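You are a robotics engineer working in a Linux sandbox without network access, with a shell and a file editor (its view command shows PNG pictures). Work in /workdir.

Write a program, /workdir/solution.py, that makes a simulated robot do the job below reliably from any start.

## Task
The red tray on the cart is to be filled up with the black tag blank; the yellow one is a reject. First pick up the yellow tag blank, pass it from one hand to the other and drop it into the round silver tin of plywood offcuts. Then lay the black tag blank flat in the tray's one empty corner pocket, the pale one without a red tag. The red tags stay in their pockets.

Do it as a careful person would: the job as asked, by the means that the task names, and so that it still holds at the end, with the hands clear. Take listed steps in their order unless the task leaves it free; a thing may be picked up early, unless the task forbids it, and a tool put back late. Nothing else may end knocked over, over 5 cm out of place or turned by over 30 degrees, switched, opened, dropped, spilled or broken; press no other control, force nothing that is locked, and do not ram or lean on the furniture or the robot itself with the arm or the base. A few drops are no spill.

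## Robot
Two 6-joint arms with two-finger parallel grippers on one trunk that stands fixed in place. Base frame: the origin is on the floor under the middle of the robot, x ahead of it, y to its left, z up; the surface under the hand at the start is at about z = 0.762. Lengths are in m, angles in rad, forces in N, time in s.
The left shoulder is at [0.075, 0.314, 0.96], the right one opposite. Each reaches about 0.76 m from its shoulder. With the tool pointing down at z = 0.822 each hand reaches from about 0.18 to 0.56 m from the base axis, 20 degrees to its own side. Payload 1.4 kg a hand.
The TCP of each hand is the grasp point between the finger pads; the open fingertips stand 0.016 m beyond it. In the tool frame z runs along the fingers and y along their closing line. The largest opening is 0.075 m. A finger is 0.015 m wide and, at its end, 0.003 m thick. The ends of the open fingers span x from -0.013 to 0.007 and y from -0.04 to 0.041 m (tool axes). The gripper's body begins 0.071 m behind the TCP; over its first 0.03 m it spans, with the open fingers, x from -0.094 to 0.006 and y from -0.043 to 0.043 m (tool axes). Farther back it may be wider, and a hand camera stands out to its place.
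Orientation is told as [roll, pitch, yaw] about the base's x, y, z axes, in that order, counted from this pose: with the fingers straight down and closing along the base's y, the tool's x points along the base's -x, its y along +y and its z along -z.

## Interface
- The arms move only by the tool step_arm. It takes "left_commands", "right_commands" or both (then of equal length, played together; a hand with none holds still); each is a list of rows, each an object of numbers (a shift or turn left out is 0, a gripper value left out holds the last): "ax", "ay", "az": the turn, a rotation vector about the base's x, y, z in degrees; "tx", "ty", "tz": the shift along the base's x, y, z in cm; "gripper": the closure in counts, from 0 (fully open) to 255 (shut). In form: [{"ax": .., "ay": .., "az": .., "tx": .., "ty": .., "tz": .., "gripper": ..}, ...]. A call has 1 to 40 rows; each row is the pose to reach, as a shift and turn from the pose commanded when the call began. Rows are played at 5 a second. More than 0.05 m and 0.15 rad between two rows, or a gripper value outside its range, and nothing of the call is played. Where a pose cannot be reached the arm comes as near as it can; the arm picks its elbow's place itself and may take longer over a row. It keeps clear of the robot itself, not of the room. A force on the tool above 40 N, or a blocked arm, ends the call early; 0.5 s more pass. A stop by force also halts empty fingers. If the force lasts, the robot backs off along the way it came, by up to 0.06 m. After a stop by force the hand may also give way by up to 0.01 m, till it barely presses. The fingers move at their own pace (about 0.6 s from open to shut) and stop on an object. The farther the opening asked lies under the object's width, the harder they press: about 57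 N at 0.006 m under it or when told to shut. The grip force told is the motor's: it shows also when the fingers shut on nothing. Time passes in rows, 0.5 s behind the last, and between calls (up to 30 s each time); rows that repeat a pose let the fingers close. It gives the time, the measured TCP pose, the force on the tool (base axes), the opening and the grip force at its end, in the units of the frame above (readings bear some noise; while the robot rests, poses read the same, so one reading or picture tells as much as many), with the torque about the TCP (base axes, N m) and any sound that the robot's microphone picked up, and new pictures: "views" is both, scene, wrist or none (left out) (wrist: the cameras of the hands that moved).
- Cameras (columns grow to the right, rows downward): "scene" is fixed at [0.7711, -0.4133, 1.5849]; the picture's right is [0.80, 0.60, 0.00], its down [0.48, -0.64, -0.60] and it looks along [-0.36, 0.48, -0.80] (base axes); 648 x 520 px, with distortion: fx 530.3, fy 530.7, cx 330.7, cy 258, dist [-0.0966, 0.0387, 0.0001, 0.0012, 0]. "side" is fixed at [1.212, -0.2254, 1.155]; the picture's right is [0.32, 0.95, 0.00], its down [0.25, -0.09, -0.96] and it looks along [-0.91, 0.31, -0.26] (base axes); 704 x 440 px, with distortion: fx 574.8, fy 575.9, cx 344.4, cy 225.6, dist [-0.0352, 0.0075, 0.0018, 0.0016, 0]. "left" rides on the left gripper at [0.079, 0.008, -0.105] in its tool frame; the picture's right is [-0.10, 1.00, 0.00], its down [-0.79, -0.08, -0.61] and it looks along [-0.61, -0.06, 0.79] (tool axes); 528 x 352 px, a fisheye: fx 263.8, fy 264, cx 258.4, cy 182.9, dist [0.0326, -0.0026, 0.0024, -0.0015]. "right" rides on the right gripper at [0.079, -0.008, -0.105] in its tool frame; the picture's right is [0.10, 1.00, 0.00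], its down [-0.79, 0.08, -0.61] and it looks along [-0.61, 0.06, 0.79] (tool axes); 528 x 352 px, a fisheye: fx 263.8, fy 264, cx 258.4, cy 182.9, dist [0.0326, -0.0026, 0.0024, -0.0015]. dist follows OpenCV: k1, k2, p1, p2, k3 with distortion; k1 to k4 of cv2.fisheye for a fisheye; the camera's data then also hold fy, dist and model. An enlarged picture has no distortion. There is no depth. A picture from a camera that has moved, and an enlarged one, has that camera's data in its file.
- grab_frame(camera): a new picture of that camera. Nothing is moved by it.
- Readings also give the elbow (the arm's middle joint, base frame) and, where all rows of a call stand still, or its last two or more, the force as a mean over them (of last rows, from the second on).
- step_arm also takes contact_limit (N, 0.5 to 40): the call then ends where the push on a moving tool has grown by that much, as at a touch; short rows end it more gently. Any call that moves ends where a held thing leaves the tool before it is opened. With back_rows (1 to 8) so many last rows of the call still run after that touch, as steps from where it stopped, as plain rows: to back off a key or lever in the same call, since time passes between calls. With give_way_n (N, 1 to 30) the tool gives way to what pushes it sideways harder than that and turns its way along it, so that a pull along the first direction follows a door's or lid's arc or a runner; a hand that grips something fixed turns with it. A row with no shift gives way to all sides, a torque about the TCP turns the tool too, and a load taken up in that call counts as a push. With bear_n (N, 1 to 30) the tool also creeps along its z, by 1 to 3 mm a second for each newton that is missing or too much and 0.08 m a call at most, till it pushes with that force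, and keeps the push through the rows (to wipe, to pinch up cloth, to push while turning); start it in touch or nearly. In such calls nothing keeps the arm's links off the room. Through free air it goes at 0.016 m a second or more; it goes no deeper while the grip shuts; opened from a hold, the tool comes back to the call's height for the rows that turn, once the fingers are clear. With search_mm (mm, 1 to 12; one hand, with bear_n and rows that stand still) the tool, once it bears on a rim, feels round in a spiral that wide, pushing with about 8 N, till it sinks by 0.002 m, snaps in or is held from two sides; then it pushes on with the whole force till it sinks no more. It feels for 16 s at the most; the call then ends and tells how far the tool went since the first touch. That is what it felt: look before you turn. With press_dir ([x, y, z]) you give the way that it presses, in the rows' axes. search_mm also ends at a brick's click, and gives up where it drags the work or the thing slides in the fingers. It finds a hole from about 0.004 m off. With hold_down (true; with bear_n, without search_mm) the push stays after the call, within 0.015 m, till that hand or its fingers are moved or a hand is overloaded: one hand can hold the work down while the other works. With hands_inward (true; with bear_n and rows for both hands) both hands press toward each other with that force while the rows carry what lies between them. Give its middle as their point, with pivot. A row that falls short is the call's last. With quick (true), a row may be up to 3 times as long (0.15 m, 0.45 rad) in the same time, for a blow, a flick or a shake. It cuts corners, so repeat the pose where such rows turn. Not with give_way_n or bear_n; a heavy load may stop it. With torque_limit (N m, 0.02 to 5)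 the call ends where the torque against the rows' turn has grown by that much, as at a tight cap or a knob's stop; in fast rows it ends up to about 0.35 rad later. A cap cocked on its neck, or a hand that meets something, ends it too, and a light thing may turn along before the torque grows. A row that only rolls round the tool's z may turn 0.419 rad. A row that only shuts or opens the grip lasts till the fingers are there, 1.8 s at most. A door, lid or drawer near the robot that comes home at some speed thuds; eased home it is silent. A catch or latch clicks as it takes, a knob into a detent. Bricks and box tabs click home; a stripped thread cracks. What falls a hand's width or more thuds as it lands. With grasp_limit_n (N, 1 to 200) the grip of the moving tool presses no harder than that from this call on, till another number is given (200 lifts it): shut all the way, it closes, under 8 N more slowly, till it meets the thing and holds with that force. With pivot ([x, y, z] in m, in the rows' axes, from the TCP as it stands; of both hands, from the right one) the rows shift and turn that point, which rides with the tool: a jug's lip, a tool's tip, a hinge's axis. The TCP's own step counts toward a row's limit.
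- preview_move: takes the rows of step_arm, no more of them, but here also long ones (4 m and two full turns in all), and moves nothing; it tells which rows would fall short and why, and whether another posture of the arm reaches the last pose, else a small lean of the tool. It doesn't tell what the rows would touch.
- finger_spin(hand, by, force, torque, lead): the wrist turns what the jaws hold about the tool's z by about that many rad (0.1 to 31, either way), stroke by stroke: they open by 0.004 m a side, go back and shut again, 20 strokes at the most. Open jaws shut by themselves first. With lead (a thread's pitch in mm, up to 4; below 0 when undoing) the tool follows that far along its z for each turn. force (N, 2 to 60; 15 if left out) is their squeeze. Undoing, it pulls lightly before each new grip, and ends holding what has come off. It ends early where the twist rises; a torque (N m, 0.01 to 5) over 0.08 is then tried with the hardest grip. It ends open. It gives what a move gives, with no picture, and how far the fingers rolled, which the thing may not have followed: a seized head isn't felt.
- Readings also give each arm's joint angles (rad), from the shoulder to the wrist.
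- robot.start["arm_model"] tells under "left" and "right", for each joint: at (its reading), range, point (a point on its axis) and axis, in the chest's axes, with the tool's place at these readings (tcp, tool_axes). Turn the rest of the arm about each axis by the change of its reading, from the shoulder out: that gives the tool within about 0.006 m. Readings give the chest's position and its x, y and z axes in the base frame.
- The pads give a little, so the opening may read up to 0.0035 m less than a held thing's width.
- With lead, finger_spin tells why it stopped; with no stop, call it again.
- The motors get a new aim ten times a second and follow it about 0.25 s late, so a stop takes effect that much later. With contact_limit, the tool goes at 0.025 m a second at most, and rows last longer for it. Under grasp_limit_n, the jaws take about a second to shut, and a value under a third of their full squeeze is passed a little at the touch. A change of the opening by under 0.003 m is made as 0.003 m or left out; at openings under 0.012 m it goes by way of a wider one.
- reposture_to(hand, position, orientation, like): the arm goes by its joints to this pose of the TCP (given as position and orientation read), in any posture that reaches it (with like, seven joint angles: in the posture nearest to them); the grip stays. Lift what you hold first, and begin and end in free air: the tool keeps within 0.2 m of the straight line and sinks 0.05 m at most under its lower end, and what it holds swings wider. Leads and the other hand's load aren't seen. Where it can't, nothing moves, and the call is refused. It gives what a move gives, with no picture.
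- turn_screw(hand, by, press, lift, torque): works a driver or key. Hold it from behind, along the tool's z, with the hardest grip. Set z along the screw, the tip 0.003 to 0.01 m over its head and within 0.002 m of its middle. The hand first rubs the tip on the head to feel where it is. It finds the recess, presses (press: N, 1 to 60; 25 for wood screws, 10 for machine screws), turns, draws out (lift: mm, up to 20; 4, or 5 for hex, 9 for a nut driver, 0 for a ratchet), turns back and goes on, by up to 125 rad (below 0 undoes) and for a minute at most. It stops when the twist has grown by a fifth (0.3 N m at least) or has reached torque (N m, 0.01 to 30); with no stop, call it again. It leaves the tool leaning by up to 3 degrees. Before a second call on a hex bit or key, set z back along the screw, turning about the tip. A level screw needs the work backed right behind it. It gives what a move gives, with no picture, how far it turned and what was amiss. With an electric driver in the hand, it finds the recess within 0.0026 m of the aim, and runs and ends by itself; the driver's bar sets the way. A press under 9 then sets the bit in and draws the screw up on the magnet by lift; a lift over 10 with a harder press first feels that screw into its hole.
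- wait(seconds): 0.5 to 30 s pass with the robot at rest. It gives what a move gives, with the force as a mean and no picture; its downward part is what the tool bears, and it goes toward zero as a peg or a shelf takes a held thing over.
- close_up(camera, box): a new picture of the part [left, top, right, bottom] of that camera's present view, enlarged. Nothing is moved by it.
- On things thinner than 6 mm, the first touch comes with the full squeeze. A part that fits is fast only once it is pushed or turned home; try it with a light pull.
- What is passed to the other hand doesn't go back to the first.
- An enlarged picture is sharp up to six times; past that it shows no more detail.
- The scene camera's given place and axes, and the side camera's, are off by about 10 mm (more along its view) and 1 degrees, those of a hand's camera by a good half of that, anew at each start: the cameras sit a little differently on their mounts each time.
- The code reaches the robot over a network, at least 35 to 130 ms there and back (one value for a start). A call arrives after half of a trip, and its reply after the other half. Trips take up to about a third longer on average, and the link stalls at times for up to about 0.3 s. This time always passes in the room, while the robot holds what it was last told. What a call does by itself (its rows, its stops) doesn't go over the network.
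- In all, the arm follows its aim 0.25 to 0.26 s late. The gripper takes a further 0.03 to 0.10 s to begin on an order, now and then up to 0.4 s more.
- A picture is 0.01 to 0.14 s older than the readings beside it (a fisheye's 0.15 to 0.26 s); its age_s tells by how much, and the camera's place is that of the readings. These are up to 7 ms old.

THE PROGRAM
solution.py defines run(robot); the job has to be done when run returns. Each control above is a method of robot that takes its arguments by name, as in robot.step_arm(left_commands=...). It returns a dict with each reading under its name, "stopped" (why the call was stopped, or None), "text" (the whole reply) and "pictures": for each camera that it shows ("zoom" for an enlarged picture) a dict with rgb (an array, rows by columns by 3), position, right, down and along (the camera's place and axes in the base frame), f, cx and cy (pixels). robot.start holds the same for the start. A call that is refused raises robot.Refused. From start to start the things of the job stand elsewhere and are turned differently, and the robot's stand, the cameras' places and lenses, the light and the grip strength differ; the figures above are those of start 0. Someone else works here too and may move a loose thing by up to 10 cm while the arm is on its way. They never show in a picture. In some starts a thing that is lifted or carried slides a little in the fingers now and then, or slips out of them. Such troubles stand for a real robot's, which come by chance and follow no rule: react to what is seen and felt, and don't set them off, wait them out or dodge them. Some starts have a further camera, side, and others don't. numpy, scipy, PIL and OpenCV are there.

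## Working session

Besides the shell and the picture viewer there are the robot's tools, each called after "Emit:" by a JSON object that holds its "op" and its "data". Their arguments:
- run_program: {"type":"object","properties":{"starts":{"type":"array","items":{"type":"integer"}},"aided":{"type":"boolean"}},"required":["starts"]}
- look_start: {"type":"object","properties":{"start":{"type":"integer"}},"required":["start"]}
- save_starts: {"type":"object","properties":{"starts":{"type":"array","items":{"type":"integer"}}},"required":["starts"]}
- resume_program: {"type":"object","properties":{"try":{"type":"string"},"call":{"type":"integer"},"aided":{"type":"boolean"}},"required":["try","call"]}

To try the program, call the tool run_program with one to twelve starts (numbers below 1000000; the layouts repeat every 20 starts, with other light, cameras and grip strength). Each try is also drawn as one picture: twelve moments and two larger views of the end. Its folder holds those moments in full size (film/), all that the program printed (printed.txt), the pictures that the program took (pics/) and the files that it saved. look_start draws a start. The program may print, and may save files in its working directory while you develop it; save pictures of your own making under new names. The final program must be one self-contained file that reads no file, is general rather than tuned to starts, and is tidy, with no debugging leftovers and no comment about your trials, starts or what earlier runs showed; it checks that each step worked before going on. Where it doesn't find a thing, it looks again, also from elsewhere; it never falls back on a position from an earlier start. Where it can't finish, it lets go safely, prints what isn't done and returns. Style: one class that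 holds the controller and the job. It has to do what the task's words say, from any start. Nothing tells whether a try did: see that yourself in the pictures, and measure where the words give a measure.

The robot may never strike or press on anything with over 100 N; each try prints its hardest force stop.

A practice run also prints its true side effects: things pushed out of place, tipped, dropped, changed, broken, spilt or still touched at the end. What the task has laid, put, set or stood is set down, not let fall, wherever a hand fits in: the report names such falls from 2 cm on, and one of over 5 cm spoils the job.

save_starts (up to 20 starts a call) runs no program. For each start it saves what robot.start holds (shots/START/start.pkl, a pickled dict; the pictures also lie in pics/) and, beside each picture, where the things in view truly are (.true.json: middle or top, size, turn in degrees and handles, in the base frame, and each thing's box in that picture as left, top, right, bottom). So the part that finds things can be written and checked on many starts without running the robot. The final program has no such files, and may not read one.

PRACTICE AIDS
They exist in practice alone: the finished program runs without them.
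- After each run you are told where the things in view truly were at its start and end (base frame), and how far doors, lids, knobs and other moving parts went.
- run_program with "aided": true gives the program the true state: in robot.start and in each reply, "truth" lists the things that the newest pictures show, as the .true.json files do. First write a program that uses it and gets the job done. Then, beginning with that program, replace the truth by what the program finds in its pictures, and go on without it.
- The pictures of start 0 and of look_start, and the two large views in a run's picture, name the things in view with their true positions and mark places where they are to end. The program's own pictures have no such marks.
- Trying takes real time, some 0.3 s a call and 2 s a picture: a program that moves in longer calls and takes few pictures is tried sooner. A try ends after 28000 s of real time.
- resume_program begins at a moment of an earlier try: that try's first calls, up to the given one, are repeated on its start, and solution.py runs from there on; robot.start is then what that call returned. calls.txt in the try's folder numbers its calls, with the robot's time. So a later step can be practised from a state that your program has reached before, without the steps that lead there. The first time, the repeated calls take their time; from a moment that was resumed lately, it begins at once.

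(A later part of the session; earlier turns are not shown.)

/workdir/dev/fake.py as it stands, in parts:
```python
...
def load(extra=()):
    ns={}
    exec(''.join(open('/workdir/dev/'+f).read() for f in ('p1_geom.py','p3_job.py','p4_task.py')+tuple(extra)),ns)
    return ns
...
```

```bash
cd /workdir/dev && cat p4_task.py
```

```text
    # ------------------------------------------------------------ finding things

    def outlooks(self, hands):
        """Views of the cart from ever more places: the fixed cameras, then these hands' cameras."""
        for camera in ("scene", "side"):
            if camera in self.lenses:
                yield self.look(camera)
        for y in (0.33, 0.14, 0.48):
            for hand in hands:
                self.rise(hand)
                self.travel(**{hand: frame((0.36, y * SIDE[hand], 0.98), rot(-Y * 0.3) @ DOWN)})
                view = self.look(hand)
                self.park(hand)
                yield view

    def tray_sightings(self, hands):
        for view in self.outlooks(hands):
            tray = spot_tray(view)
            if tray is not None:
                yield view, tray if self.tray is None else same_way(tray, self.tray)

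    def tin_sightings(self, hands):
        for view in self.outlooks(hands):
            tin = spot_tin(view, (0.47, 0, TOP + TIN_H), (0.25, 0.7))
            DBG("tin sighting", None if tin is None else tin[:3, 3] * 1000)
            if tin is not None:
                self.tin = tin
                yield tin

    def tag_sightings(self, colour, hands):
        """Rough poses of a tag and, along with the black one, of the tray."""
        if colour == "yellow":
            searches = ((view, None, lying(0.47, 0, TOP), (0.3, 0.8)) for view in self.outlooks(hands))
        else:
            searches = ((view, tray, tray, (0.3, 0.26)) for view, tray in self.tray_sightings(hands))
        for view, tray, surface, half in searches:
            tag = spot_tag(view, colour, surface @ frame(Z * TAG_T), half)
            DBG("sighting", colour, None if tag is None else tag[:3, 3] * 1000, view=view, tag=tag)
            if tag is not None:
                yield tag, tray

    def see_tag(self, hand, colour, guess):
        """Measures a tag that should be where it was last seen."""
        return fit_tag(self.look_at(hand, apply(guess, outline(TAG_L + 0.03, TAG_W + 0.04))), colour, guess)

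    def seek_tag(self, hand, colour, guess):
        """Measures a tag that may lie a hand's width from the guess. Returns the picture, too."""
        view = self.look_at(hand, apply(guess, outline(0.24, 0.24)))
        rough = [spot_tag(view, colour, moved(guess, Z * up), 0.18) for up in (0, -0.02, 0.02)]
        rough = [same_way(tag, guess) for tag in rough if tag is not None]
        DBG("  seek", len(rough), view=view, tag=rough[0] if rough else None)
        return view, fit_tag(view, colour, *rough)

    def see_tin(self, hand, guess):
        """Measures the tin, first where it should be and then round about. Returns the picture, too."""
        view = self.look_at(hand, apply(guess, outline(0.22, 0.22)))
        tin = fit_tin(view, guess)
        if tin is None:
            rough = [spot_tin(view, guess[:3, 3] + Z * up, 0.14) for up in np.arange(-0.042, 0.043, 0.014)]
            tin = fit_tin(view, *[frame(pose[:3, 3], guess[:3, :3]) for pose in rough if pose is not None])
        return view, tin

    def see_tray(self, hand, guess, tag):
        """Measures the tray round the black tag."""
        view = self.look_at(hand, apply(tag, outline(0.15, 0.14)))
        self.hide(view, apply(tag, outline(TAG_L + 0.004, TAG_W + 0.003)))
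        return fit_tray(view, guess, 0.014)

    def see_both(self, hand, tray, tag):
        """Measures the tray and the black tag that lies on it; None for both if either is missed."""
        tag = self.see_tag(hand, "black", tag)
        tray = None if tag is None else self.see_tray(hand, tray, tag)
        return (None, None) if tray is None else (tray, tag)

    def pocket(self, tray, like):
        """The pose of the empty pocket's mouth, pointing the way that is nearer to a tag's."""
        return same_way(tray @ frame((*self.corner, 0)), like)

    def find_pocket(self):
        """Finds the tray, and which of its corners is the empty one."""
        self.tray = next(self.tray_sightings(HANDS), (None, None))[1]
        if self.tray is None:
            raise RuntimeError("the tray was not found")
        for view in self.outlooks(HANDS):
            patch = spot_tag(view, "pale", self.tray, (0.24, 0.2))
            DBG("pocket sighting", self.tray[:3, 3] * 1000, None if patch is None else patch[:3, 3] * 1000, view=view, tray=self.tray, tag=patch)
            for corner in CORNERS if patch is not None else ():
                if np.linalg.norm((inv(self.tray) @ patch)[:2, 3] - corner) < 0.07:
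                    self.corner = corner
                    return
        raise RuntimeError("the tray's empty pocket was not found")

    def prepare(self):
        """Gets an overview, and calibrates both hand cameras over a part of the cart that is bright."""
        self.park(*HANDS)
        self.find_pocket()
        if next(self.tin_sightings(HANDS), None) is None:
            raise RuntimeError("the tin was not found")
        for hand in HANDS:
            spots = [np.array((x, y * SIDE[hand], 0.95)) for y in (0.32, 0.2, 0.44, 0.1) for x in (0.38, 0.33)]
            spots.sort(key=lambda spot: np.linalg.norm((spot + 0.1 * X - self.tin[:3, 3])[:2]) < 0.18)
            for spot in spots:
                self.travel(**{hand: frame(spot, DOWN)})
                if self.calibrate(hand):
                    break
            else:
                raise RuntimeError(f"the {hand} camera does not show the fingertips clearly")
            self.park(hand)

    # ------------------------------------------------------------ picking a tag up

    def choose_grasp(self, hands, places, tin, turn_cost=0.0):
        """The grasp, a hand and a lean, that reaches a tag at all these places most easily; or None.

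        With it comes the tag's pose at the first place, with the end under the camera as its front.
        turn_cost counts against swapping the tag's ends.
        """
        options = []
        for hand, (facing, toll) in itertools.product(hands, ((np.eye(4), 0.0), (HALF_TURN, turn_cost))):
            for lean in LEANS:
                poses = [moved(grasp_pose(place @ facing, lean), Z * up) for place in places for up in (0, 0.045)]
                room = self.room(hand, *poses)
                overlap = max(crowding(pose, tin) for pose in poses)
                if room > 0.03:
                    cost = toll + abs(lean) + 3 * max(0, 0.15 - room) - 0.05 * room + 40 * overlap
                    options.append((cost, len(options), (hand, lean), places[0] @ facing))
                if room > 0.15 and overlap == 0:
                    break
        return min(options)[2:] if options else None

    def plan_grasp(self, hand, hands, tag, tray):
        """Chooses a grasp that takes the black tag at least half-way.

        A hand that is at work stays so if it can, and turns round only for a clear gain, as each of
        its postures shows the tag in a slightly different place.
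        """
        tin, plans = self.tin, [[tag]]
        if tray is not None:
            pocket = self.pocket(tray, tag)
            tin = moved(self.tin, gap(self.pocket(self.tray, tag), pocket)[0])      # as it stands to the pocket
            plans = [[tag, pocket], [tag, midway(tag, pocket)]]
        for places in plans:
            choice = (hand and self.choose_grasp([hand], places, tin, 0.3)) or self.choose_grasp(hands, places, tin)
            if choice:
                return choice
        return None, tag

    def approach(self, colour, hands):
        """Brings one of these hands over a tag.

        Returns the grasp, the tag's pose as that hand sees it and, for the black tag, the tray's.
        """
        for tag, tray in self.tag_sightings(colour, hands):
            hand = None
            for _ in range(5):
                grasp, tag = self.plan_grasp(hand, hands, tag, tray)
                DBG("grasp", grasp)
                if grasp is None:
                    break
                pose = grasp_pose(tag, grasp[1])
                shift, turn = gap(self.tool(grasp[0]), pose)
                if hand == grasp[0] and np.linalg.norm(turn) < 0.35 and np.linalg.norm(shift) < 0.17:
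                    return grasp, tag, tray
                if hand not in (None, grasp[0]):
                    self.park(hand)
                hand, guess = grasp[0], tag
                self.hover(hand, pose, 0.1)
                view, tag = self.seek_tag(hand, colour, guess)
                if tag is not None and tray is not None:
                    self.hide(view, apply(tag, outline(TAG_L + 0.006, TAG_W + 0.004)))
                    stayed = np.linalg.norm(gap(guess, tag)[0][:2]) < 0.06
                    tray = fit_tray(view, tag @ inv(guess) @ tray, 0.021) if stayed else None
                    tag = None if tray is None else tag
                if tag is None:
                    break
            if hand is not None:
                self.park(hand)
        raise RuntimeError(f"the {colour} tag blank was not found within reach")

    def close_in(self, colour, tag, grasp, height):
        """Brings the fingertips to this height over a tag's surface, and true above it. Returns its pose, or None."""
        hand, lean = grasp
        for _ in range(4):
            guess = self.advance(hand, grasp_pose(tag @ frame(Z * height), lean), tag, 0.0012 + 0.05 * height)
            tag = None if guess is None else self.see_tag(hand, colour, guess)
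            if tag is None and guess is not None and height > 0.01:
                tag = self.seek_tag(hand, colour, guess)[1]
            if tag is None:
                return None
            pose = grasp_pose(tag @ frame(Z * height), lean)
            shift, turn = gap(self.tool(hand), pose)
            aside = np.linalg.norm(shift @ tag[:3, :2])
            DBG("close in", height, shift * 1000, np.degrees(turn))
            if aside < 0.004 + 0.15 * height:
                return tag
            if aside > 0.002 + 1.1 * height or np.linalg.norm(turn) > 0.35 or self.room(hand, pose) < 0:
                return None
        return None

    def touch_down(self, colour, tag, grasp, opening, above=0.0):
        """Sets the fingertips down beside a tag, or on it, measuring it anew at each stage. Returns its pose."""
        hand, lean = grasp
        for height in (0.045, 0.016, 0.004):
            if height < 0.01:
                self.grip(hand, opening, 2)
            elif self.tool(hand)[2, 3] < grasp_pose(tag, lean)[2, 3] + height - 0.005:
                continue
            tag = self.close_in(colour, tag, grasp, above + height)
            if tag is None:
                return None
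        stalled = 0.0
        for _ in range(10):
            shift, turn = gap(self.tool(hand), grasp_pose(tag @ frame(Z * above), lean))
            along, across = np.abs(shift @ tag[:3, :2])
            DBG("down", shift * 1000, np.degrees(turn), stalled * 1000, self.state[hand + "_wrist_force"])
            if along > 0.01 or across > 0.0055:
                return None
            if shift[2] > -0.0001 or stalled > 0.004 - 3 * shift[2]:
                break
            before = self.tool(hand)[2, 3]
            sideways = shift * (1, 1, 0) * (max(along, across) > 0.002)
            self.nudge(hand, sideways + Z * (shift[2] - 0.0015), turn * (np.linalg.norm(turn) > 0.02), 0.004)
            stalled = stalled + 0.0015 - shift[2] if before - self.tool(hand)[2, 3] < 0.0005 else 0.0
            tag = self.see_tag(hand, colour, tag)
            if tag is None:
                return None
        return tag

    def holds_edges(self, hand):
        return abs(self.opening(hand) - TAG_W + 0.001) < 0.004

    def holds_faces(self, hand):
        return 0.001 < self.opening(hand) < 2 * TAG_T

    def holds_tag(self, hand):
        return self.holds_edges(hand) or self.holds_faces(hand)

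    def in_hand(self, hand, colour, held, trusted=True):
        """Looks how a tag sits between the fingers, for it may have slid; None if it is not there."""
        if not self.holds_edges(hand):
            return None
        guess = self.tool(hand) @ held
        view = self.look_at(hand, apply(guess, outline(TAG_L + 0.03, TAG_W + 0.04)))
        if trusted and fit_tag(view, colour, guess, fixed=True) is not None:
            return held
        tag = fit_tag(view, colour, *[guess @ frame(X * shift, rot(Y * tilt))
                                      for shift in (0, -0.01, 0.01) for tilt in (0, -0.25, 0.25, -0.5, 0.5)])
        return None if tag is None else inv(self.tool(hand)) @ tag

    def lift(self, colour, tag, grasp):
        """Grips a lying tag and lifts it a little. Returns its pose in the tool and where it lay, or None."""
        hand = grasp[0]
        tag = self.touch_down(colour, tag, grasp, 0.058)
        if tag is not None:
            self.nudge(hand, Z * 0.001)
            self.grip(hand, 0, 6)
            held = self.in_hand(hand, colour, inv(self.tool(hand)) @ tag, False)
            DBG("gripped", self.opening(hand), self.state[hand + "_wrist_force"])
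            if held is not None:
                self.reach(hand, moved(self.tool(hand), Z * CARRY), step=0.008)
                held = self.in_hand(hand, colour, held, False)
            if held is not None and np.linalg.norm((self.tool(hand) @ held)[:3, 3] - tag[:3, 3]) > 0.4 * CARRY:
                return held, tag
        self.let_go(hand)
        return None

    def let_go(self, hand):
        """Sets down what a hand may hold, opens it and parks it."""
        for _ in range(3 if self.holds_tag(hand) else 0):
            self.nudge(hand, Z * (TOP - 0.02 - self.tool(hand)[2, 3]), step=0.01, contact_limit=8)
            if self.tool(hand)[2, 3] < TOP + 0.07:      # a stop higher up may be the joints' friction
                break
        self.grip(hand, min(OPENING, self.opening(hand) + 0.012), 3)
        self.rise(hand)
        self.grip(hand, OPENING, 2)
        self.park(hand)

    # ------------------------------------------------------------ the yellow tag

    def choose_meeting(self, giver, taker, held):
        """Where the tag is passed: its free end rises towards the taker, low over the cart, away from the tin."""
        options, base = [], self.chain[taker]["point"][0]
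        for x in (0.44, 0.4):
            for y in np.arange(-0.15, 0.21, 0.05):
                for swing in (0, -0.3, 0.3):
                    tag = lying(x, y, 0.88, np.arctan2(base[1] - y, base[0] - x) + swing) @ frame(axes=rot(-Y * 0.75))
                    room = self.room(giver, tag @ inv(held))
                    for side in (1, -1) if room > 0 else ():
                        both = min(room, self.room(taker, *(pinch_pose(tag, side, away) for away in (0, 1.3))))
                        nearness = max(0, 0.2 - np.linalg.norm(gap(tag, self.tin)[0][:2]))
                        if both > 0.05:
                            options.append((min(both, 0.3) - 5 * nearness + x - 0.2 * abs(y), len(options), tag, side))
        if not options:
            raise RuntimeError("the hands cannot meet")
        return max(options)[2:]

    def pinch(self, taker, tag, side):
        """Closes in on the tag that the other hand holds, and pinches its faces. Tells whether it has it."""
        self.travel(**{taker: pinch_pose(tag, side, 1.3)})
        places = []
        for away in (1.0, 1.0, 0.5):
            if not self.reach(taker, pinch_pose(tag, side, away)):
                return False
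            view = self.look_at(taker, apply(tag, outline(0.13, 0.13)))
            tag = fit_tag(view, "yellow", tag, *spot_held(view, tag))
            if tag is None:
                return False
            places.append(tag[:3, 3])
            DBG("pinch view", away, tag[:3, 3] * 1000, np.degrees(rotvec(tag[:3, :3])))
        tag = moved(tag, np.clip(places[-1] - places[-2], -0.008, 0.008))
        level = pinch_pose(tag @ frame(X * 0.035), side)
        if not (self.reach(taker, level) and self.reach(taker, pinch_pose(tag, side), 0.002, step=0.012)):
            return False
        DBG("in", view=self.look_at(taker, apply(tag, outline(0.1, 0.1))), tag=tag)
        DBG("before", self.tool(taker)[:3, 3] * 1000)
        self.grip(taker, 0, 6)
        DBG("pinched", self.opening(taker), self.tool(taker)[:3, 3] * 1000)
        return self.holds_faces(taker)

    def hand_over(self, giver, taker, held):
        """Passes the yellow tag. Returns its pose in the taker's tool, or None if it was lost before that."""
        meeting, side = self.choose_meeting(giver, taker, held)
        DBG("meeting", meeting[:3, 3], side)
        self.rise(giver, 0.87)
        for _ in range(3):
            if self.holds_edges(giver):
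                self.travel(**{giver: meeting @ inv(held)})
            held = self.in_hand(giver, "yellow", held)
            if held is None:
                self.let_go(giver)
                return None
            self.grip(taker, 0.045, 1)
            passed = self.pinch(taker, self.tool(giver) @ held, side)
            leaver = giver if passed else taker
            self.grip(leaver, OPENING if passed else 0.045)
            self.nudge(leaver, -0.06 * self.tool(leaver)[:3, 2])
            self.park(leaver)
            self.grip(leaver, OPENING, 1)
            if passed:
                return inv(pinch_pose(np.eye(4), side))
        raise RuntimeError("the yellow tag blank could not be passed to the other hand")

    def drop_pose(self, hand, held, tin):
        """The tool pose that lets the tag go low in the tin, with its yellow face upwards.

        A tag that hangs from the fingers is let go beyond the middle, to topple back over the offcuts.
        """
        outward = unit((tin[:3, 3] - self.chain[hand]["point"][0])[:2])
        best, beyond = (0.15, 0.0) if self.holds_edges(hand) else (0.5, 0.012)
        options = []
        for lean in (best, best - 0.2, best + 0.2):
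            for roll in (np.pi / 2, -np.pi / 2):
                axes = rot(Z * np.arctan2(outward[1], outward[0])) @ rot(-Y * lean) @ rot(Z * roll) @ DOWN
                corners = apply(frame(axes=axes) @ held, outline(TAG_L, TAG_W))
                depth = min(TIN_H - 0.02 + corners[:, 2].min(), 0.0)
                pose = tin @ frame((*(outward * beyond - corners.mean(0)[:2]), -depth), axes)
                joints, room = self.inverse(hand, pose)
                if min(room, self.room(hand, moved(pose, Z * 0.07))) > 0.05:
                    face_down = (axes @ held[:3, :3])[2, 2] < 0
                    cost = abs(lean - best) + 0.2 * abs(joints[5] - self.joints(hand)[5]) + face_down
                    options.append((cost, len(options), pose))
        if not options:
            raise RuntimeError("the tin is out of reach")
        return min(options)[2]

    def drop_in_tin(self, hand, held):
        """Lowers the tag into the tin and lets it go. Tells whether it was in the hand till then."""
        self.rise(hand, 0.93)
        for tin in itertools.chain([self.tin], self.tin_sightings([hand])):
            self.hover(hand, self.drop_pose(hand, held, tin), 0.12)
            tin = self.see_tin(hand, tin)[1]
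            for height in (0.07, 0.035, 0.0):
                if tin is not None and self.holds_tag(hand):
                    tin = self.advance(hand, moved(self.drop_pose(hand, held, tin), tin[:3, 2] * height), tin, 0.004)
                    tin = None if tin is None else self.see_tin(hand, tin)[1]
            if not self.holds_tag(hand):
                return False
            if tin is not None and np.linalg.norm(gap(self.tool(hand), self.drop_pose(hand, held, tin))[0]) < 0.012:
                DBG("release", gap(self.tool(hand), self.drop_pose(hand, held, tin))[0] * 1000, self.state[hand + "_wrist_force"])
                self.grip(hand, self.opening(hand) + (0.012 if self.holds_edges(hand) else 0.025))
                DBG("released", self.state[hand + "_wrist_force"], self.see_tin(hand, tin)[1] is None)
                return True
            self.rise(hand, 0.96)
            self.park(hand)
        raise RuntimeError("the tin was not found")

    def yellow_in_tin(self, hand, held):
        """Looks into the tin from above, and parks the hand."""
        self.rise(hand, 0.94)
        self.grip(hand, OPENING, 1)
        self.hover(hand, self.drop_pose(hand, held, self.tin), 0.13)
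        view, tin = self.see_tin(hand, self.tin)
        self.park(hand)
        if tin is None:
            return False
        rgb, seen, grid = plan_view(view, tin @ frame(-Z * (TIN_H - 0.01)), 0.05, 0.001)
        area = np.sum(seen * is_yellow(rgb) * (np.linalg.norm(grid, axis=-1) < 0.05)) * 1e-6
        DBG("yellow area", area / (TAG_L * TAG_W))
        return area > 0.3 * TAG_L * TAG_W

    def yellow_astray(self):
        """Whether a fixed camera shows the yellow tag outside the tin."""
        return any(np.linalg.norm(gap(tag, self.tin)[0][:2]) > TIN_R for tag, _ in self.tag_sightings("yellow", ()))

    def reject_yellow(self):
        """Picks the yellow tag up, passes it on and drops it into the tin. Once passed, it stays with that hand."""
        taker = None
        for _ in range(8):
            grasp, tag, _ = self.approach("yellow", [taker] if taker else HANDS)
            lifted = self.lift("yellow", tag, grasp)
            if lifted is None:
                continue
            held = lifted[0]
            if taker is None:
                other = HANDS[1 - HANDS.index(grasp[0])]
                held = self.hand_over(grasp[0], other, held)
                if held is None:
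                    continue
                taker = other
            released = self.drop_in_tin(taker, held)
            if self.yellow_in_tin(taker, held) or (released and not self.yellow_astray()):
                return
        raise RuntimeError("the yellow tag blank kept slipping")

    # ------------------------------------------------------------ the black tag

    def rests(self, hand):
        """Whether a hand bears on something under it."""
        return self.state[hand + "_wrist_force"][2] > 5

    def carry_to_pocket(self, hand, tray, held):
        """Steers the held tag, low over the tray, to just above the pocket. Returns the tray's pose, or None.

        It aims a little away from the camera, in whose slanting view the tag's front end seems to have more room.
        """
        tips = [(x, y * TAG_W / 2, TIP_Z) for x in (TIP_BACK, TIP_FRONT) for y in (-1, 1)]
        for step in range(16):
            held = self.in_hand(hand, "black", held)
            if held is None:
                return None
            tag = self.tool(hand) @ held
            tray = self.see_tray(hand, tray, tag)
            if tray is None:
                return None
            pocket = self.pocket(tray, tag) @ frame(-X * 0.0003)
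            low = max(TAG_T, TIP_PLAY - apply(inv(held), tips)[:, 2].min()) + 0.001
            wanted = 0.0008 - 0.0001 * max(0, step - 8)

            def ready():
                margin, heights = seating(pocket, self.tool(hand) @ held)
                DBG("   fine", (inv(pocket) @ self.tool(hand) @ held)[:3, 3] * 1000, np.degrees(rotvec((inv(pocket) @ self.tool(hand) @ held)[:3, :3])), margin * 1000, low * 1000, self.state[hand + "_wrist_force"])
                return margin > wanted and heights.mean() < low + (0.005 if self.rests(hand) else 0.0015)

            if ready():
                break
            margin = seating(pocket, tag)[0]
            if margin < -0.004:
                shift, turn = gap(tag, pocket @ frame(Z * (low + (0.004 if margin > -0.04 else CARRY))))
                share = min(1, 0.045 / np.linalg.norm(shift), 0.4 / np.linalg.norm(turn))
                tray = self.advance(hand, moved(tag, shift * share, turn * share) @ inv(held), tray, 0.002)
                if tray is None:
                    return None
                continue
            for _ in range(6):
                shift, turn = gap(self.tool(hand), pocket @ frame(Z * low) @ inv(held))
                if self.rests(hand):
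                    shift[2] = max(shift[2], 0)
                if not self.nudge(hand, 0.7 * shift, 0.7 * turn) or ready():
                    break
        return tray

    def needs_regrip(self, grasp, tray, tag):
        """Whether a tag should be laid down half-way, as this grasp misses the pocket or brushes the tin there."""
        pose = grasp_pose(self.pocket(self.tray, tag), grasp[1])
        cramped = self.room(grasp[0], pose) < 0 or crowding(pose, self.tin) > 0.012
        DBG("regrip?", self.room(grasp[0], pose), crowding(pose, self.tin) * 1000)
        return cramped and np.linalg.norm(gap(tag, self.pocket(tray, tag))[0]) > 0.1

    def draw_in(self, grasp, tray, tag):
        """Sets the fingertips on a tag that rests on the pocket's edge, and slides it home."""
        hand = grasp[0]
        seen = self.touch_down("black", tag, grasp, 0.02, TAG_T)
        if seen is None:
            return
        tray, tag = seen @ inv(tag) @ tray, seen
        for _ in range(10):
            tray, tag = self.see_both(hand, tray, tag)
            if tray is None or self.seated(tray, tag):
                return
            shift, turn = gap(tag, self.pocket(tray, tag))
            shift += 0.03 * (tag[:3, 2] - tray[:3, 2])      # and downhill
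            self.nudge(hand, shift * (1, 1, 0) * min(1.5, 0.005 / np.linalg.norm(shift)), turn * Z, 0.004)

    def seated(self, tray, tag):
        """Whether a tag lies flat in the pocket. Its front end is seen best, and so judged most closely."""
        margin, heights = seating(self.pocket(tray, tag), tag)
        DBG("seating", (inv(self.pocket(tray, tag)) @ tag)[:3, 3] * 1000, margin * 1000, heights * 1000)
        return margin > -0.0008 and heights.max() < 0.0023 and heights[1:3].mean() < 0.001

    def fill_tray(self):
        """Lays the black tag into the empty pocket, and looks that it lies flat in there."""
        for _ in range(6):
            grasp, tag, tray = self.approach("black", HANDS)
            hand = grasp[0]
            if seating(self.pocket(tray, tag), tag)[0] < -0.012:
                lifted = self.lift("black", tag, grasp)
                if lifted is None:
                    continue
                held, lay = lifted
                tray = lay @ inv(tag) @ tray
                if self.needs_regrip(grasp, tray, lay):
                    self.advance(hand, midway(lay, self.pocket(tray, lay)) @ frame(Z * CARRY) @ inv(held), tray)
                    self.let_go(hand)
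                    continue
                tray = self.carry_to_pocket(hand, tray, held)
                if tray is None:
                    self.let_go(hand)
                    continue
                tag = self.pocket(tray, self.tool(hand) @ held)
                self.grip(hand, 0.054, 3)
            for _ in range(3):
                shown = self.advance(hand, grasp_pose(tag @ frame(Z * 0.025), grasp[1]), tray)
                if shown is None:
                    break
                self.grip(hand, OPENING, 2)
                tray, tag = self.see_both(hand, shown, shown @ inv(tray) @ tag)
                if tray is None or seating(self.pocket(tray, tag), tag)[0] < -0.015:
                    break
                if self.seated(tray, tag):
                    self.park(hand)
                    return
                self.draw_in(grasp, tray, tag)
            self.let_go(hand)
        raise RuntimeError("the black tag blank would not go into the pocket")

    def run(self):
        undone = ["the yellow tag blank is not in the tin", "the black tag blank is not in its pocket"]
        try:
            self.prepare()
            for step in (self.reject_yellow, self.fill_tray):
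                step()
                undone.pop(0)
            print("Done: the yellow tag blank is in the tin, and the black one lies in the tray's corner pocket.")
        except Exception as why:        # whatever the cause, the hands let go safely
            DBG(__import__("traceback").format_exc())
            print(f"Not done: {' and '.join(undone)} ({why}).")
            for hand in HANDS:
                with contextlib.suppress(RuntimeError, self.robot.Refused):
                    self.let_go(hand)


def run(robot):
    TagJob(robot).run()
```

```bash
cd /workdir/dev && cat ed.py; echo ------; cat inject.py; echo ------; cat build.sh final.sh sm.sh d.sh; echo -----; cat t25.py; echo ----; cat fake.py
```

```text
def sub(f,old,new):
    s=open(f).read();assert s.count(old)==1,(f,old,s.count(old));open(f,'w').write(s.replace(old,new))
def between(f,a,b,new):
    s=open(f).read();i=s.index(a);k=s.index(b,i);open(f,'w').write(s[:i]+new+s[k:])
P1,P3,P4='p1_geom.py','p3_job.py','p4_task.py'
------


# ---- fault injection (dev only)
import os
_S = int(os.getcwd().split('start')[-1])
_F = {41: ('off', (0, .003, 0)), 42: ('off', (.004, 0, 0)), 43: ('off', (-.003, -.003, .06)), 44: ('slipb', 2), 45: ('slipy', 'meet'),
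      46: ('slipt', 0), 48: ('off', (0, -.006, 0)), 49: ('slipb', 3), 51: ('slipy', 'rise'), 125: ('off', (.002, 0, 0)), 129: ('off', (.0023, 0, 0)), 121: ('off', (.0022, 0, 0)), 127: ('off', (.0024, 0, 0)), 122: ('off', (-.0017, 0, 0)), 128: ('off', (0.0021, .0, 0))}.get(_S, (None, None))
_n = {'c': 0}
def _slip(self, hand):
    DBG('INJECT slip'); self.grip(hand, self.opening(hand) + 0.012, 3); self.grip(hand, 0, 4)
_carry, _pocket, _inhand, _travel, _hover, _rise = TagJob.carry_to_pocket, TagJob.pocket, TagJob.in_hand, TagJob.travel, TagJob.hover, TagJob.rise
def _c(self, *a):
    _n['c'] += 1; _n['in'] = _n['c'] == 1; _n['k'] = 0
    try: return _carry(self, *a)
    finally: _n['in'] = False
def _p(self, tray, like):
    p = _pocket(self, tray, like)
    return p @ lying(_F[1][0], _F[1][1], 0, _F[1][2]) if _F[0] == 'off' and _n.get('in') else p
def _i(self, hand, colour, held, trusted=True):
    if _F[0] == 'slipb' and _n.get('in'):
        _n['k'] += 1
        if _n['k'] == _F[1] + 1: _slip(self, hand)
    if _F == ('slipy', 'meet') and colour == 'yellow' and trusted and not _n.get('done'):
        _n['done'] = 1; _slip(self, hand)
    return _inhand(self, hand, colour, held, trusted)
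def _r(self, hand, height=0.89):
    _rise(self, hand, height)
    if not _n.get('done') and ((_F == ('slipy', 'rise') and height == 0.87) or (_F[0] == 'slipt' and height == 0.93)):
        _n['done'] = 1; _slip(self, hand)
TagJob.carry_to_pocket, TagJob.pocket, TagJob.in_hand, TagJob.rise = _c, _p, _i, _r
------
#!/bin/bash
# build.sh exp -> p1+p3+exp+dbg ; build.sh -> p1+p3+p4+dbg
cd /workdir/dev
if [ "$1" = "" ]; then cat p1_geom.py p3_job.py p4_task.py dbg.py > ../solution.py; else cat p1_geom.py p3_job.py "$@" dbg.py > ../solution.py; fi
python3 -m py_compile ../solution.py
#!/bin/bash
# clean build -> $1 (default ../solution.py)
cd /workdir/dev
OUT=${1:-../solution.py}
cat p1_geom.py p3_job.py p4_task.py | grep -vE '^\s*DBG\(|^def DBG' > $OUT
python3 -m py_compile $OUT && grep -c DBG $OUT; wc -l $OUT; awk 'length>120{print FILENAME": "FNR": "length}' $OUT
#!/bin/bash
# summary of runs: sm.sh 013 [pattern]
for d in /workdir/runs/$1_start*; do echo "== $(basename $d) fine:$(grep -c ' fine ' $d/dbg.txt) $(tail -1 $d/dbg.txt | cut -c1-9)"; grep -E "${2:-tag.*False|tray.*False|STOPPED|None|INJECT|seating|Error|File|Not done}" $d/dbg.txt | grep -v released | sed 's/  */ /g; s/\[ /[/g; s/np.float64//g' | cut -c1-130 | head -${3:-14}; done
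#!/bin/bash
cat /workdir/runs/$1/dbg.txt | sed 's/  */ /g; s/\[ /[/g; s/np.float64//g; s/array//g' | cut -c1-${2:-200}
-----
import glob,re,pickle,sys,numpy as np
rows=[]
for d in sorted(glob.glob('/workdir/runs/'+sys.argv[1]+'*')):
    try: L=pickle.load(open(d+'/log.pkl','rb'))[0]
    except: continue
    lean=None;P=[];ref=None
    for a,k,s in L:
        if not a: continue
        if a[0]=='grasp' and ref is None: lean=a[1][-1]
        if a[0]=='  tag' and a[2]=='fixed' and ref is None: ref=np.array(s['left_position']);f0=np.array(s['left_wrist_force'])
        if a[0] in('pinch view','before','pinched') and ref is not None and len(P)<5:
            P.append(round(1000*float(np.linalg.norm(np.array(s['left_position'])-ref)),1))
            if a[0]=='pinched':break
    if P: rows.append((round(np.degrees(lean)),max(P[:-1]),d.split('/')[-1],P))
rows.sort()
for l in sorted({r[0] for r in rows}):
    R=[r for r in rows if r[0]==l];print(l,len(R),[r[2:] for r in R[-3:]])
----
import pickle,glob,json,numpy as np
def load(extra=()):
    ns={}
    exec(''.join(open('/workdir/dev/'+f).read() for f in ('p1_geom.py','p3_job.py','p4_task.py')+tuple(extra)),ns)
    return ns
class R: pass
def job(ns,s):
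    r=R();r.start=pickle.load(open(f'/workdir/shots/{s}/start.pkl','rb'));j=ns['TagJob'](r)
    T={}
    for f in glob.glob(f'/workdir/shots/{s}/**/*.true.json',recursive=True):
        J=json.load(open(f)); J=J if isinstance(J,list) else J.get('things',J)
        for t in J: T[t['name']]=t
    j.tin=ns['lying'](*T['offcut tin']['centre'][:2],0.832)
    b=T['black tag blank']['centre'];j.tray=ns['lying'](b[0]+0.07,b[1],0.769,np.pi/2)
    y=T['yellow tag blank'];j.yellow=ns['lying'](*y['centre'][:2],0.765,np.radians(y['yaw']))
    return j,T
```

```bash
cd /workdir && ls; ls runs 2>/dev/null | tail -20; cat dev/dbg.py
```

```text
__pycache__
dev
pics
runs
shots
sol_v1_dev.py
solution.py
start0
026_start315
026_start316
026_start317
026_start318
026_start319
027_start319
028_start319
028_start339
028_start359
028_start379
028_start399
028_start419
029_start319
029_start339
029_start419
029_start439
029_start459
029_start479
029_start499
029_start519


# ---- development trailer
import pickle as _pk, sys as _sys
np.set_printoptions(precision=2, suppress=True, linewidth=200)
_LOG = []
_R = {}
def _slim(o):
    if isinstance(o, dict) and 'rgb' in o:
        return {k: (np.clip(v, 0, 255).astype(np.uint8) if k in ('rgb', 'free') else v) for k, v in o.items()}
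    if isinstance(o, (tuple, list)): return [_slim(v) for v in o]
    return o
def DBG(*a, **k):
    job = _R.get('job')
    t = job.state['time_s'] if job else 0
    print(f'[{t:.0f}|{len(_LOG)}]', *[np.round(v, 3) if isinstance(v, (float, np.floating)) else v for v in a])
    _LOG.append((a, {n: _slim(v) for n, v in k.items()}, {n: v for n, v in job.state.items() if n not in ('pictures', 'arm_model')} if job else None))
_init = TagJob.__init__
def _i2(self, robot):
    _init(self, robot); _R['job'] = self
TagJob.__init__ = _i2
_run = run
def run(robot):
    import io, contextlib, traceback
    with open('dbg.txt', 'w') as f, contextlib.redirect_stdout(f):
        try: _run(robot)
        except BaseException: traceback.print_exc(file=f)
        finally:
            j = _R['job']; _pk.dump((_LOG, j.mount_error, j.mount, j.gains), open('log.pkl', 'wb'))
    print(''.join(open('dbg.txt').readlines()[-2:])[-400:])
```

View /workdir/start0/pics/000_scene.png

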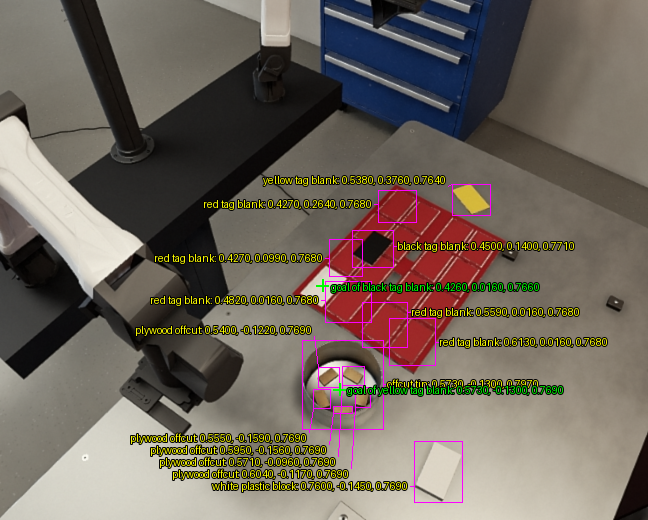

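```bash
cd /workdir/dev && python3 - <<'E'
import glob,json
for s in range(20):
    T={}
    for f in glob.glob(f'/workdir/shots/{s}/**/*.true.json',recursive=True):
        J=json.load(open(f)); J=J if isinstance(J,list) else J.get('things',J)
        for t in J: T[t['name']]=t
    if s==0: print([k for k in T])
    y=T['yellow tag blank'];b=T['black tag blank']['centre']
    print(s,'Y',y['centre'][:2],y['yaw'],'tray',[round(b[0]+.07,3),b[1]],'tin',T['offcut tin']['centre'][:2])
E
```

```text
['yellow tag blank', 'offcut tin', 'black tag blank', 'red tray corner pocket', 'plywood offcut', 'red tag blank', 'stop box plug', 'white plastic block']
0 Y [0.538, 0.376] 152.0 tray [0.52, 0.14] tin [0.573, -0.13]
1 Y [0.404, 0.485] -100.0 tray [0.435, 0.1] tin [0.42, -0.254]
2 Y [0.279, 0.326] 104.0 tray [0.47, -0.026] tin [0.454, -0.374]
3 Y [0.334, 0.525] -118.0 tray [0.52, 0.255] tin [0.428, -0.069]
4 Y [0.386, 0.54] -147.0 tray [0.52, 0.218] tin [0.412, -0.051]
5 Y [0.405, 0.453] 163.0 tray [0.506, 0.05] tin [0.445, -0.211]
6 Y [0.369, 0.303] 33.0 tray [0.458, 0.05] tin [0.488, -0.297]
7 Y [0.485, 0.493] 158.0 tray [0.52, 0.139] tin [0.466, -0.268]
8 Y [0.373, 0.5] -134.0 tray [0.451, 0.1] tin [0.474, -0.267]
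9 Y [0.356, 0.395] -136.0 tray [0.521, 0.1] tin [0.495, -0.175]
10 Y [0.416, 0.2] 104.0 tray [0.52, -0.112] tin [0.475, -0.454]
11 Y [0.343, 0.222] -17.0 tray [0.52, -0.06] tin [0.429, -0.378]
12 Y [0.459, 0.36] 27.0 tray [0.52, -0.029] tin [0.396, -0.435]
13 Y [0.502, 0.6] 15.0 tray [0.52, 0.249] tin [0.404, -0.079]
14 Y [0.333, 0.329] -70.0 tray [0.52, 0.168] tin [0.494, -0.133]
15 Y [0.461, 0.387] -118.0 tray [0.479, 0.1] tin [0.481, -0.221]
16 Y [0.478, 0.25] 47.0 tray [0.52, -0.045] tin [0.561, -0.309]
17 Y [0.528, 0.517] -115.0 tray [0.57, 0.284] tin [0.427, -0.136]
18 Y [0.363, 0.437] 176.0 tray [0.47, 0.215] tin [0.459, -0.121]
19 Y [0.55, 0.246] 139.0 tray [0.62, -0.015] tin [0.484, -0.294]
```

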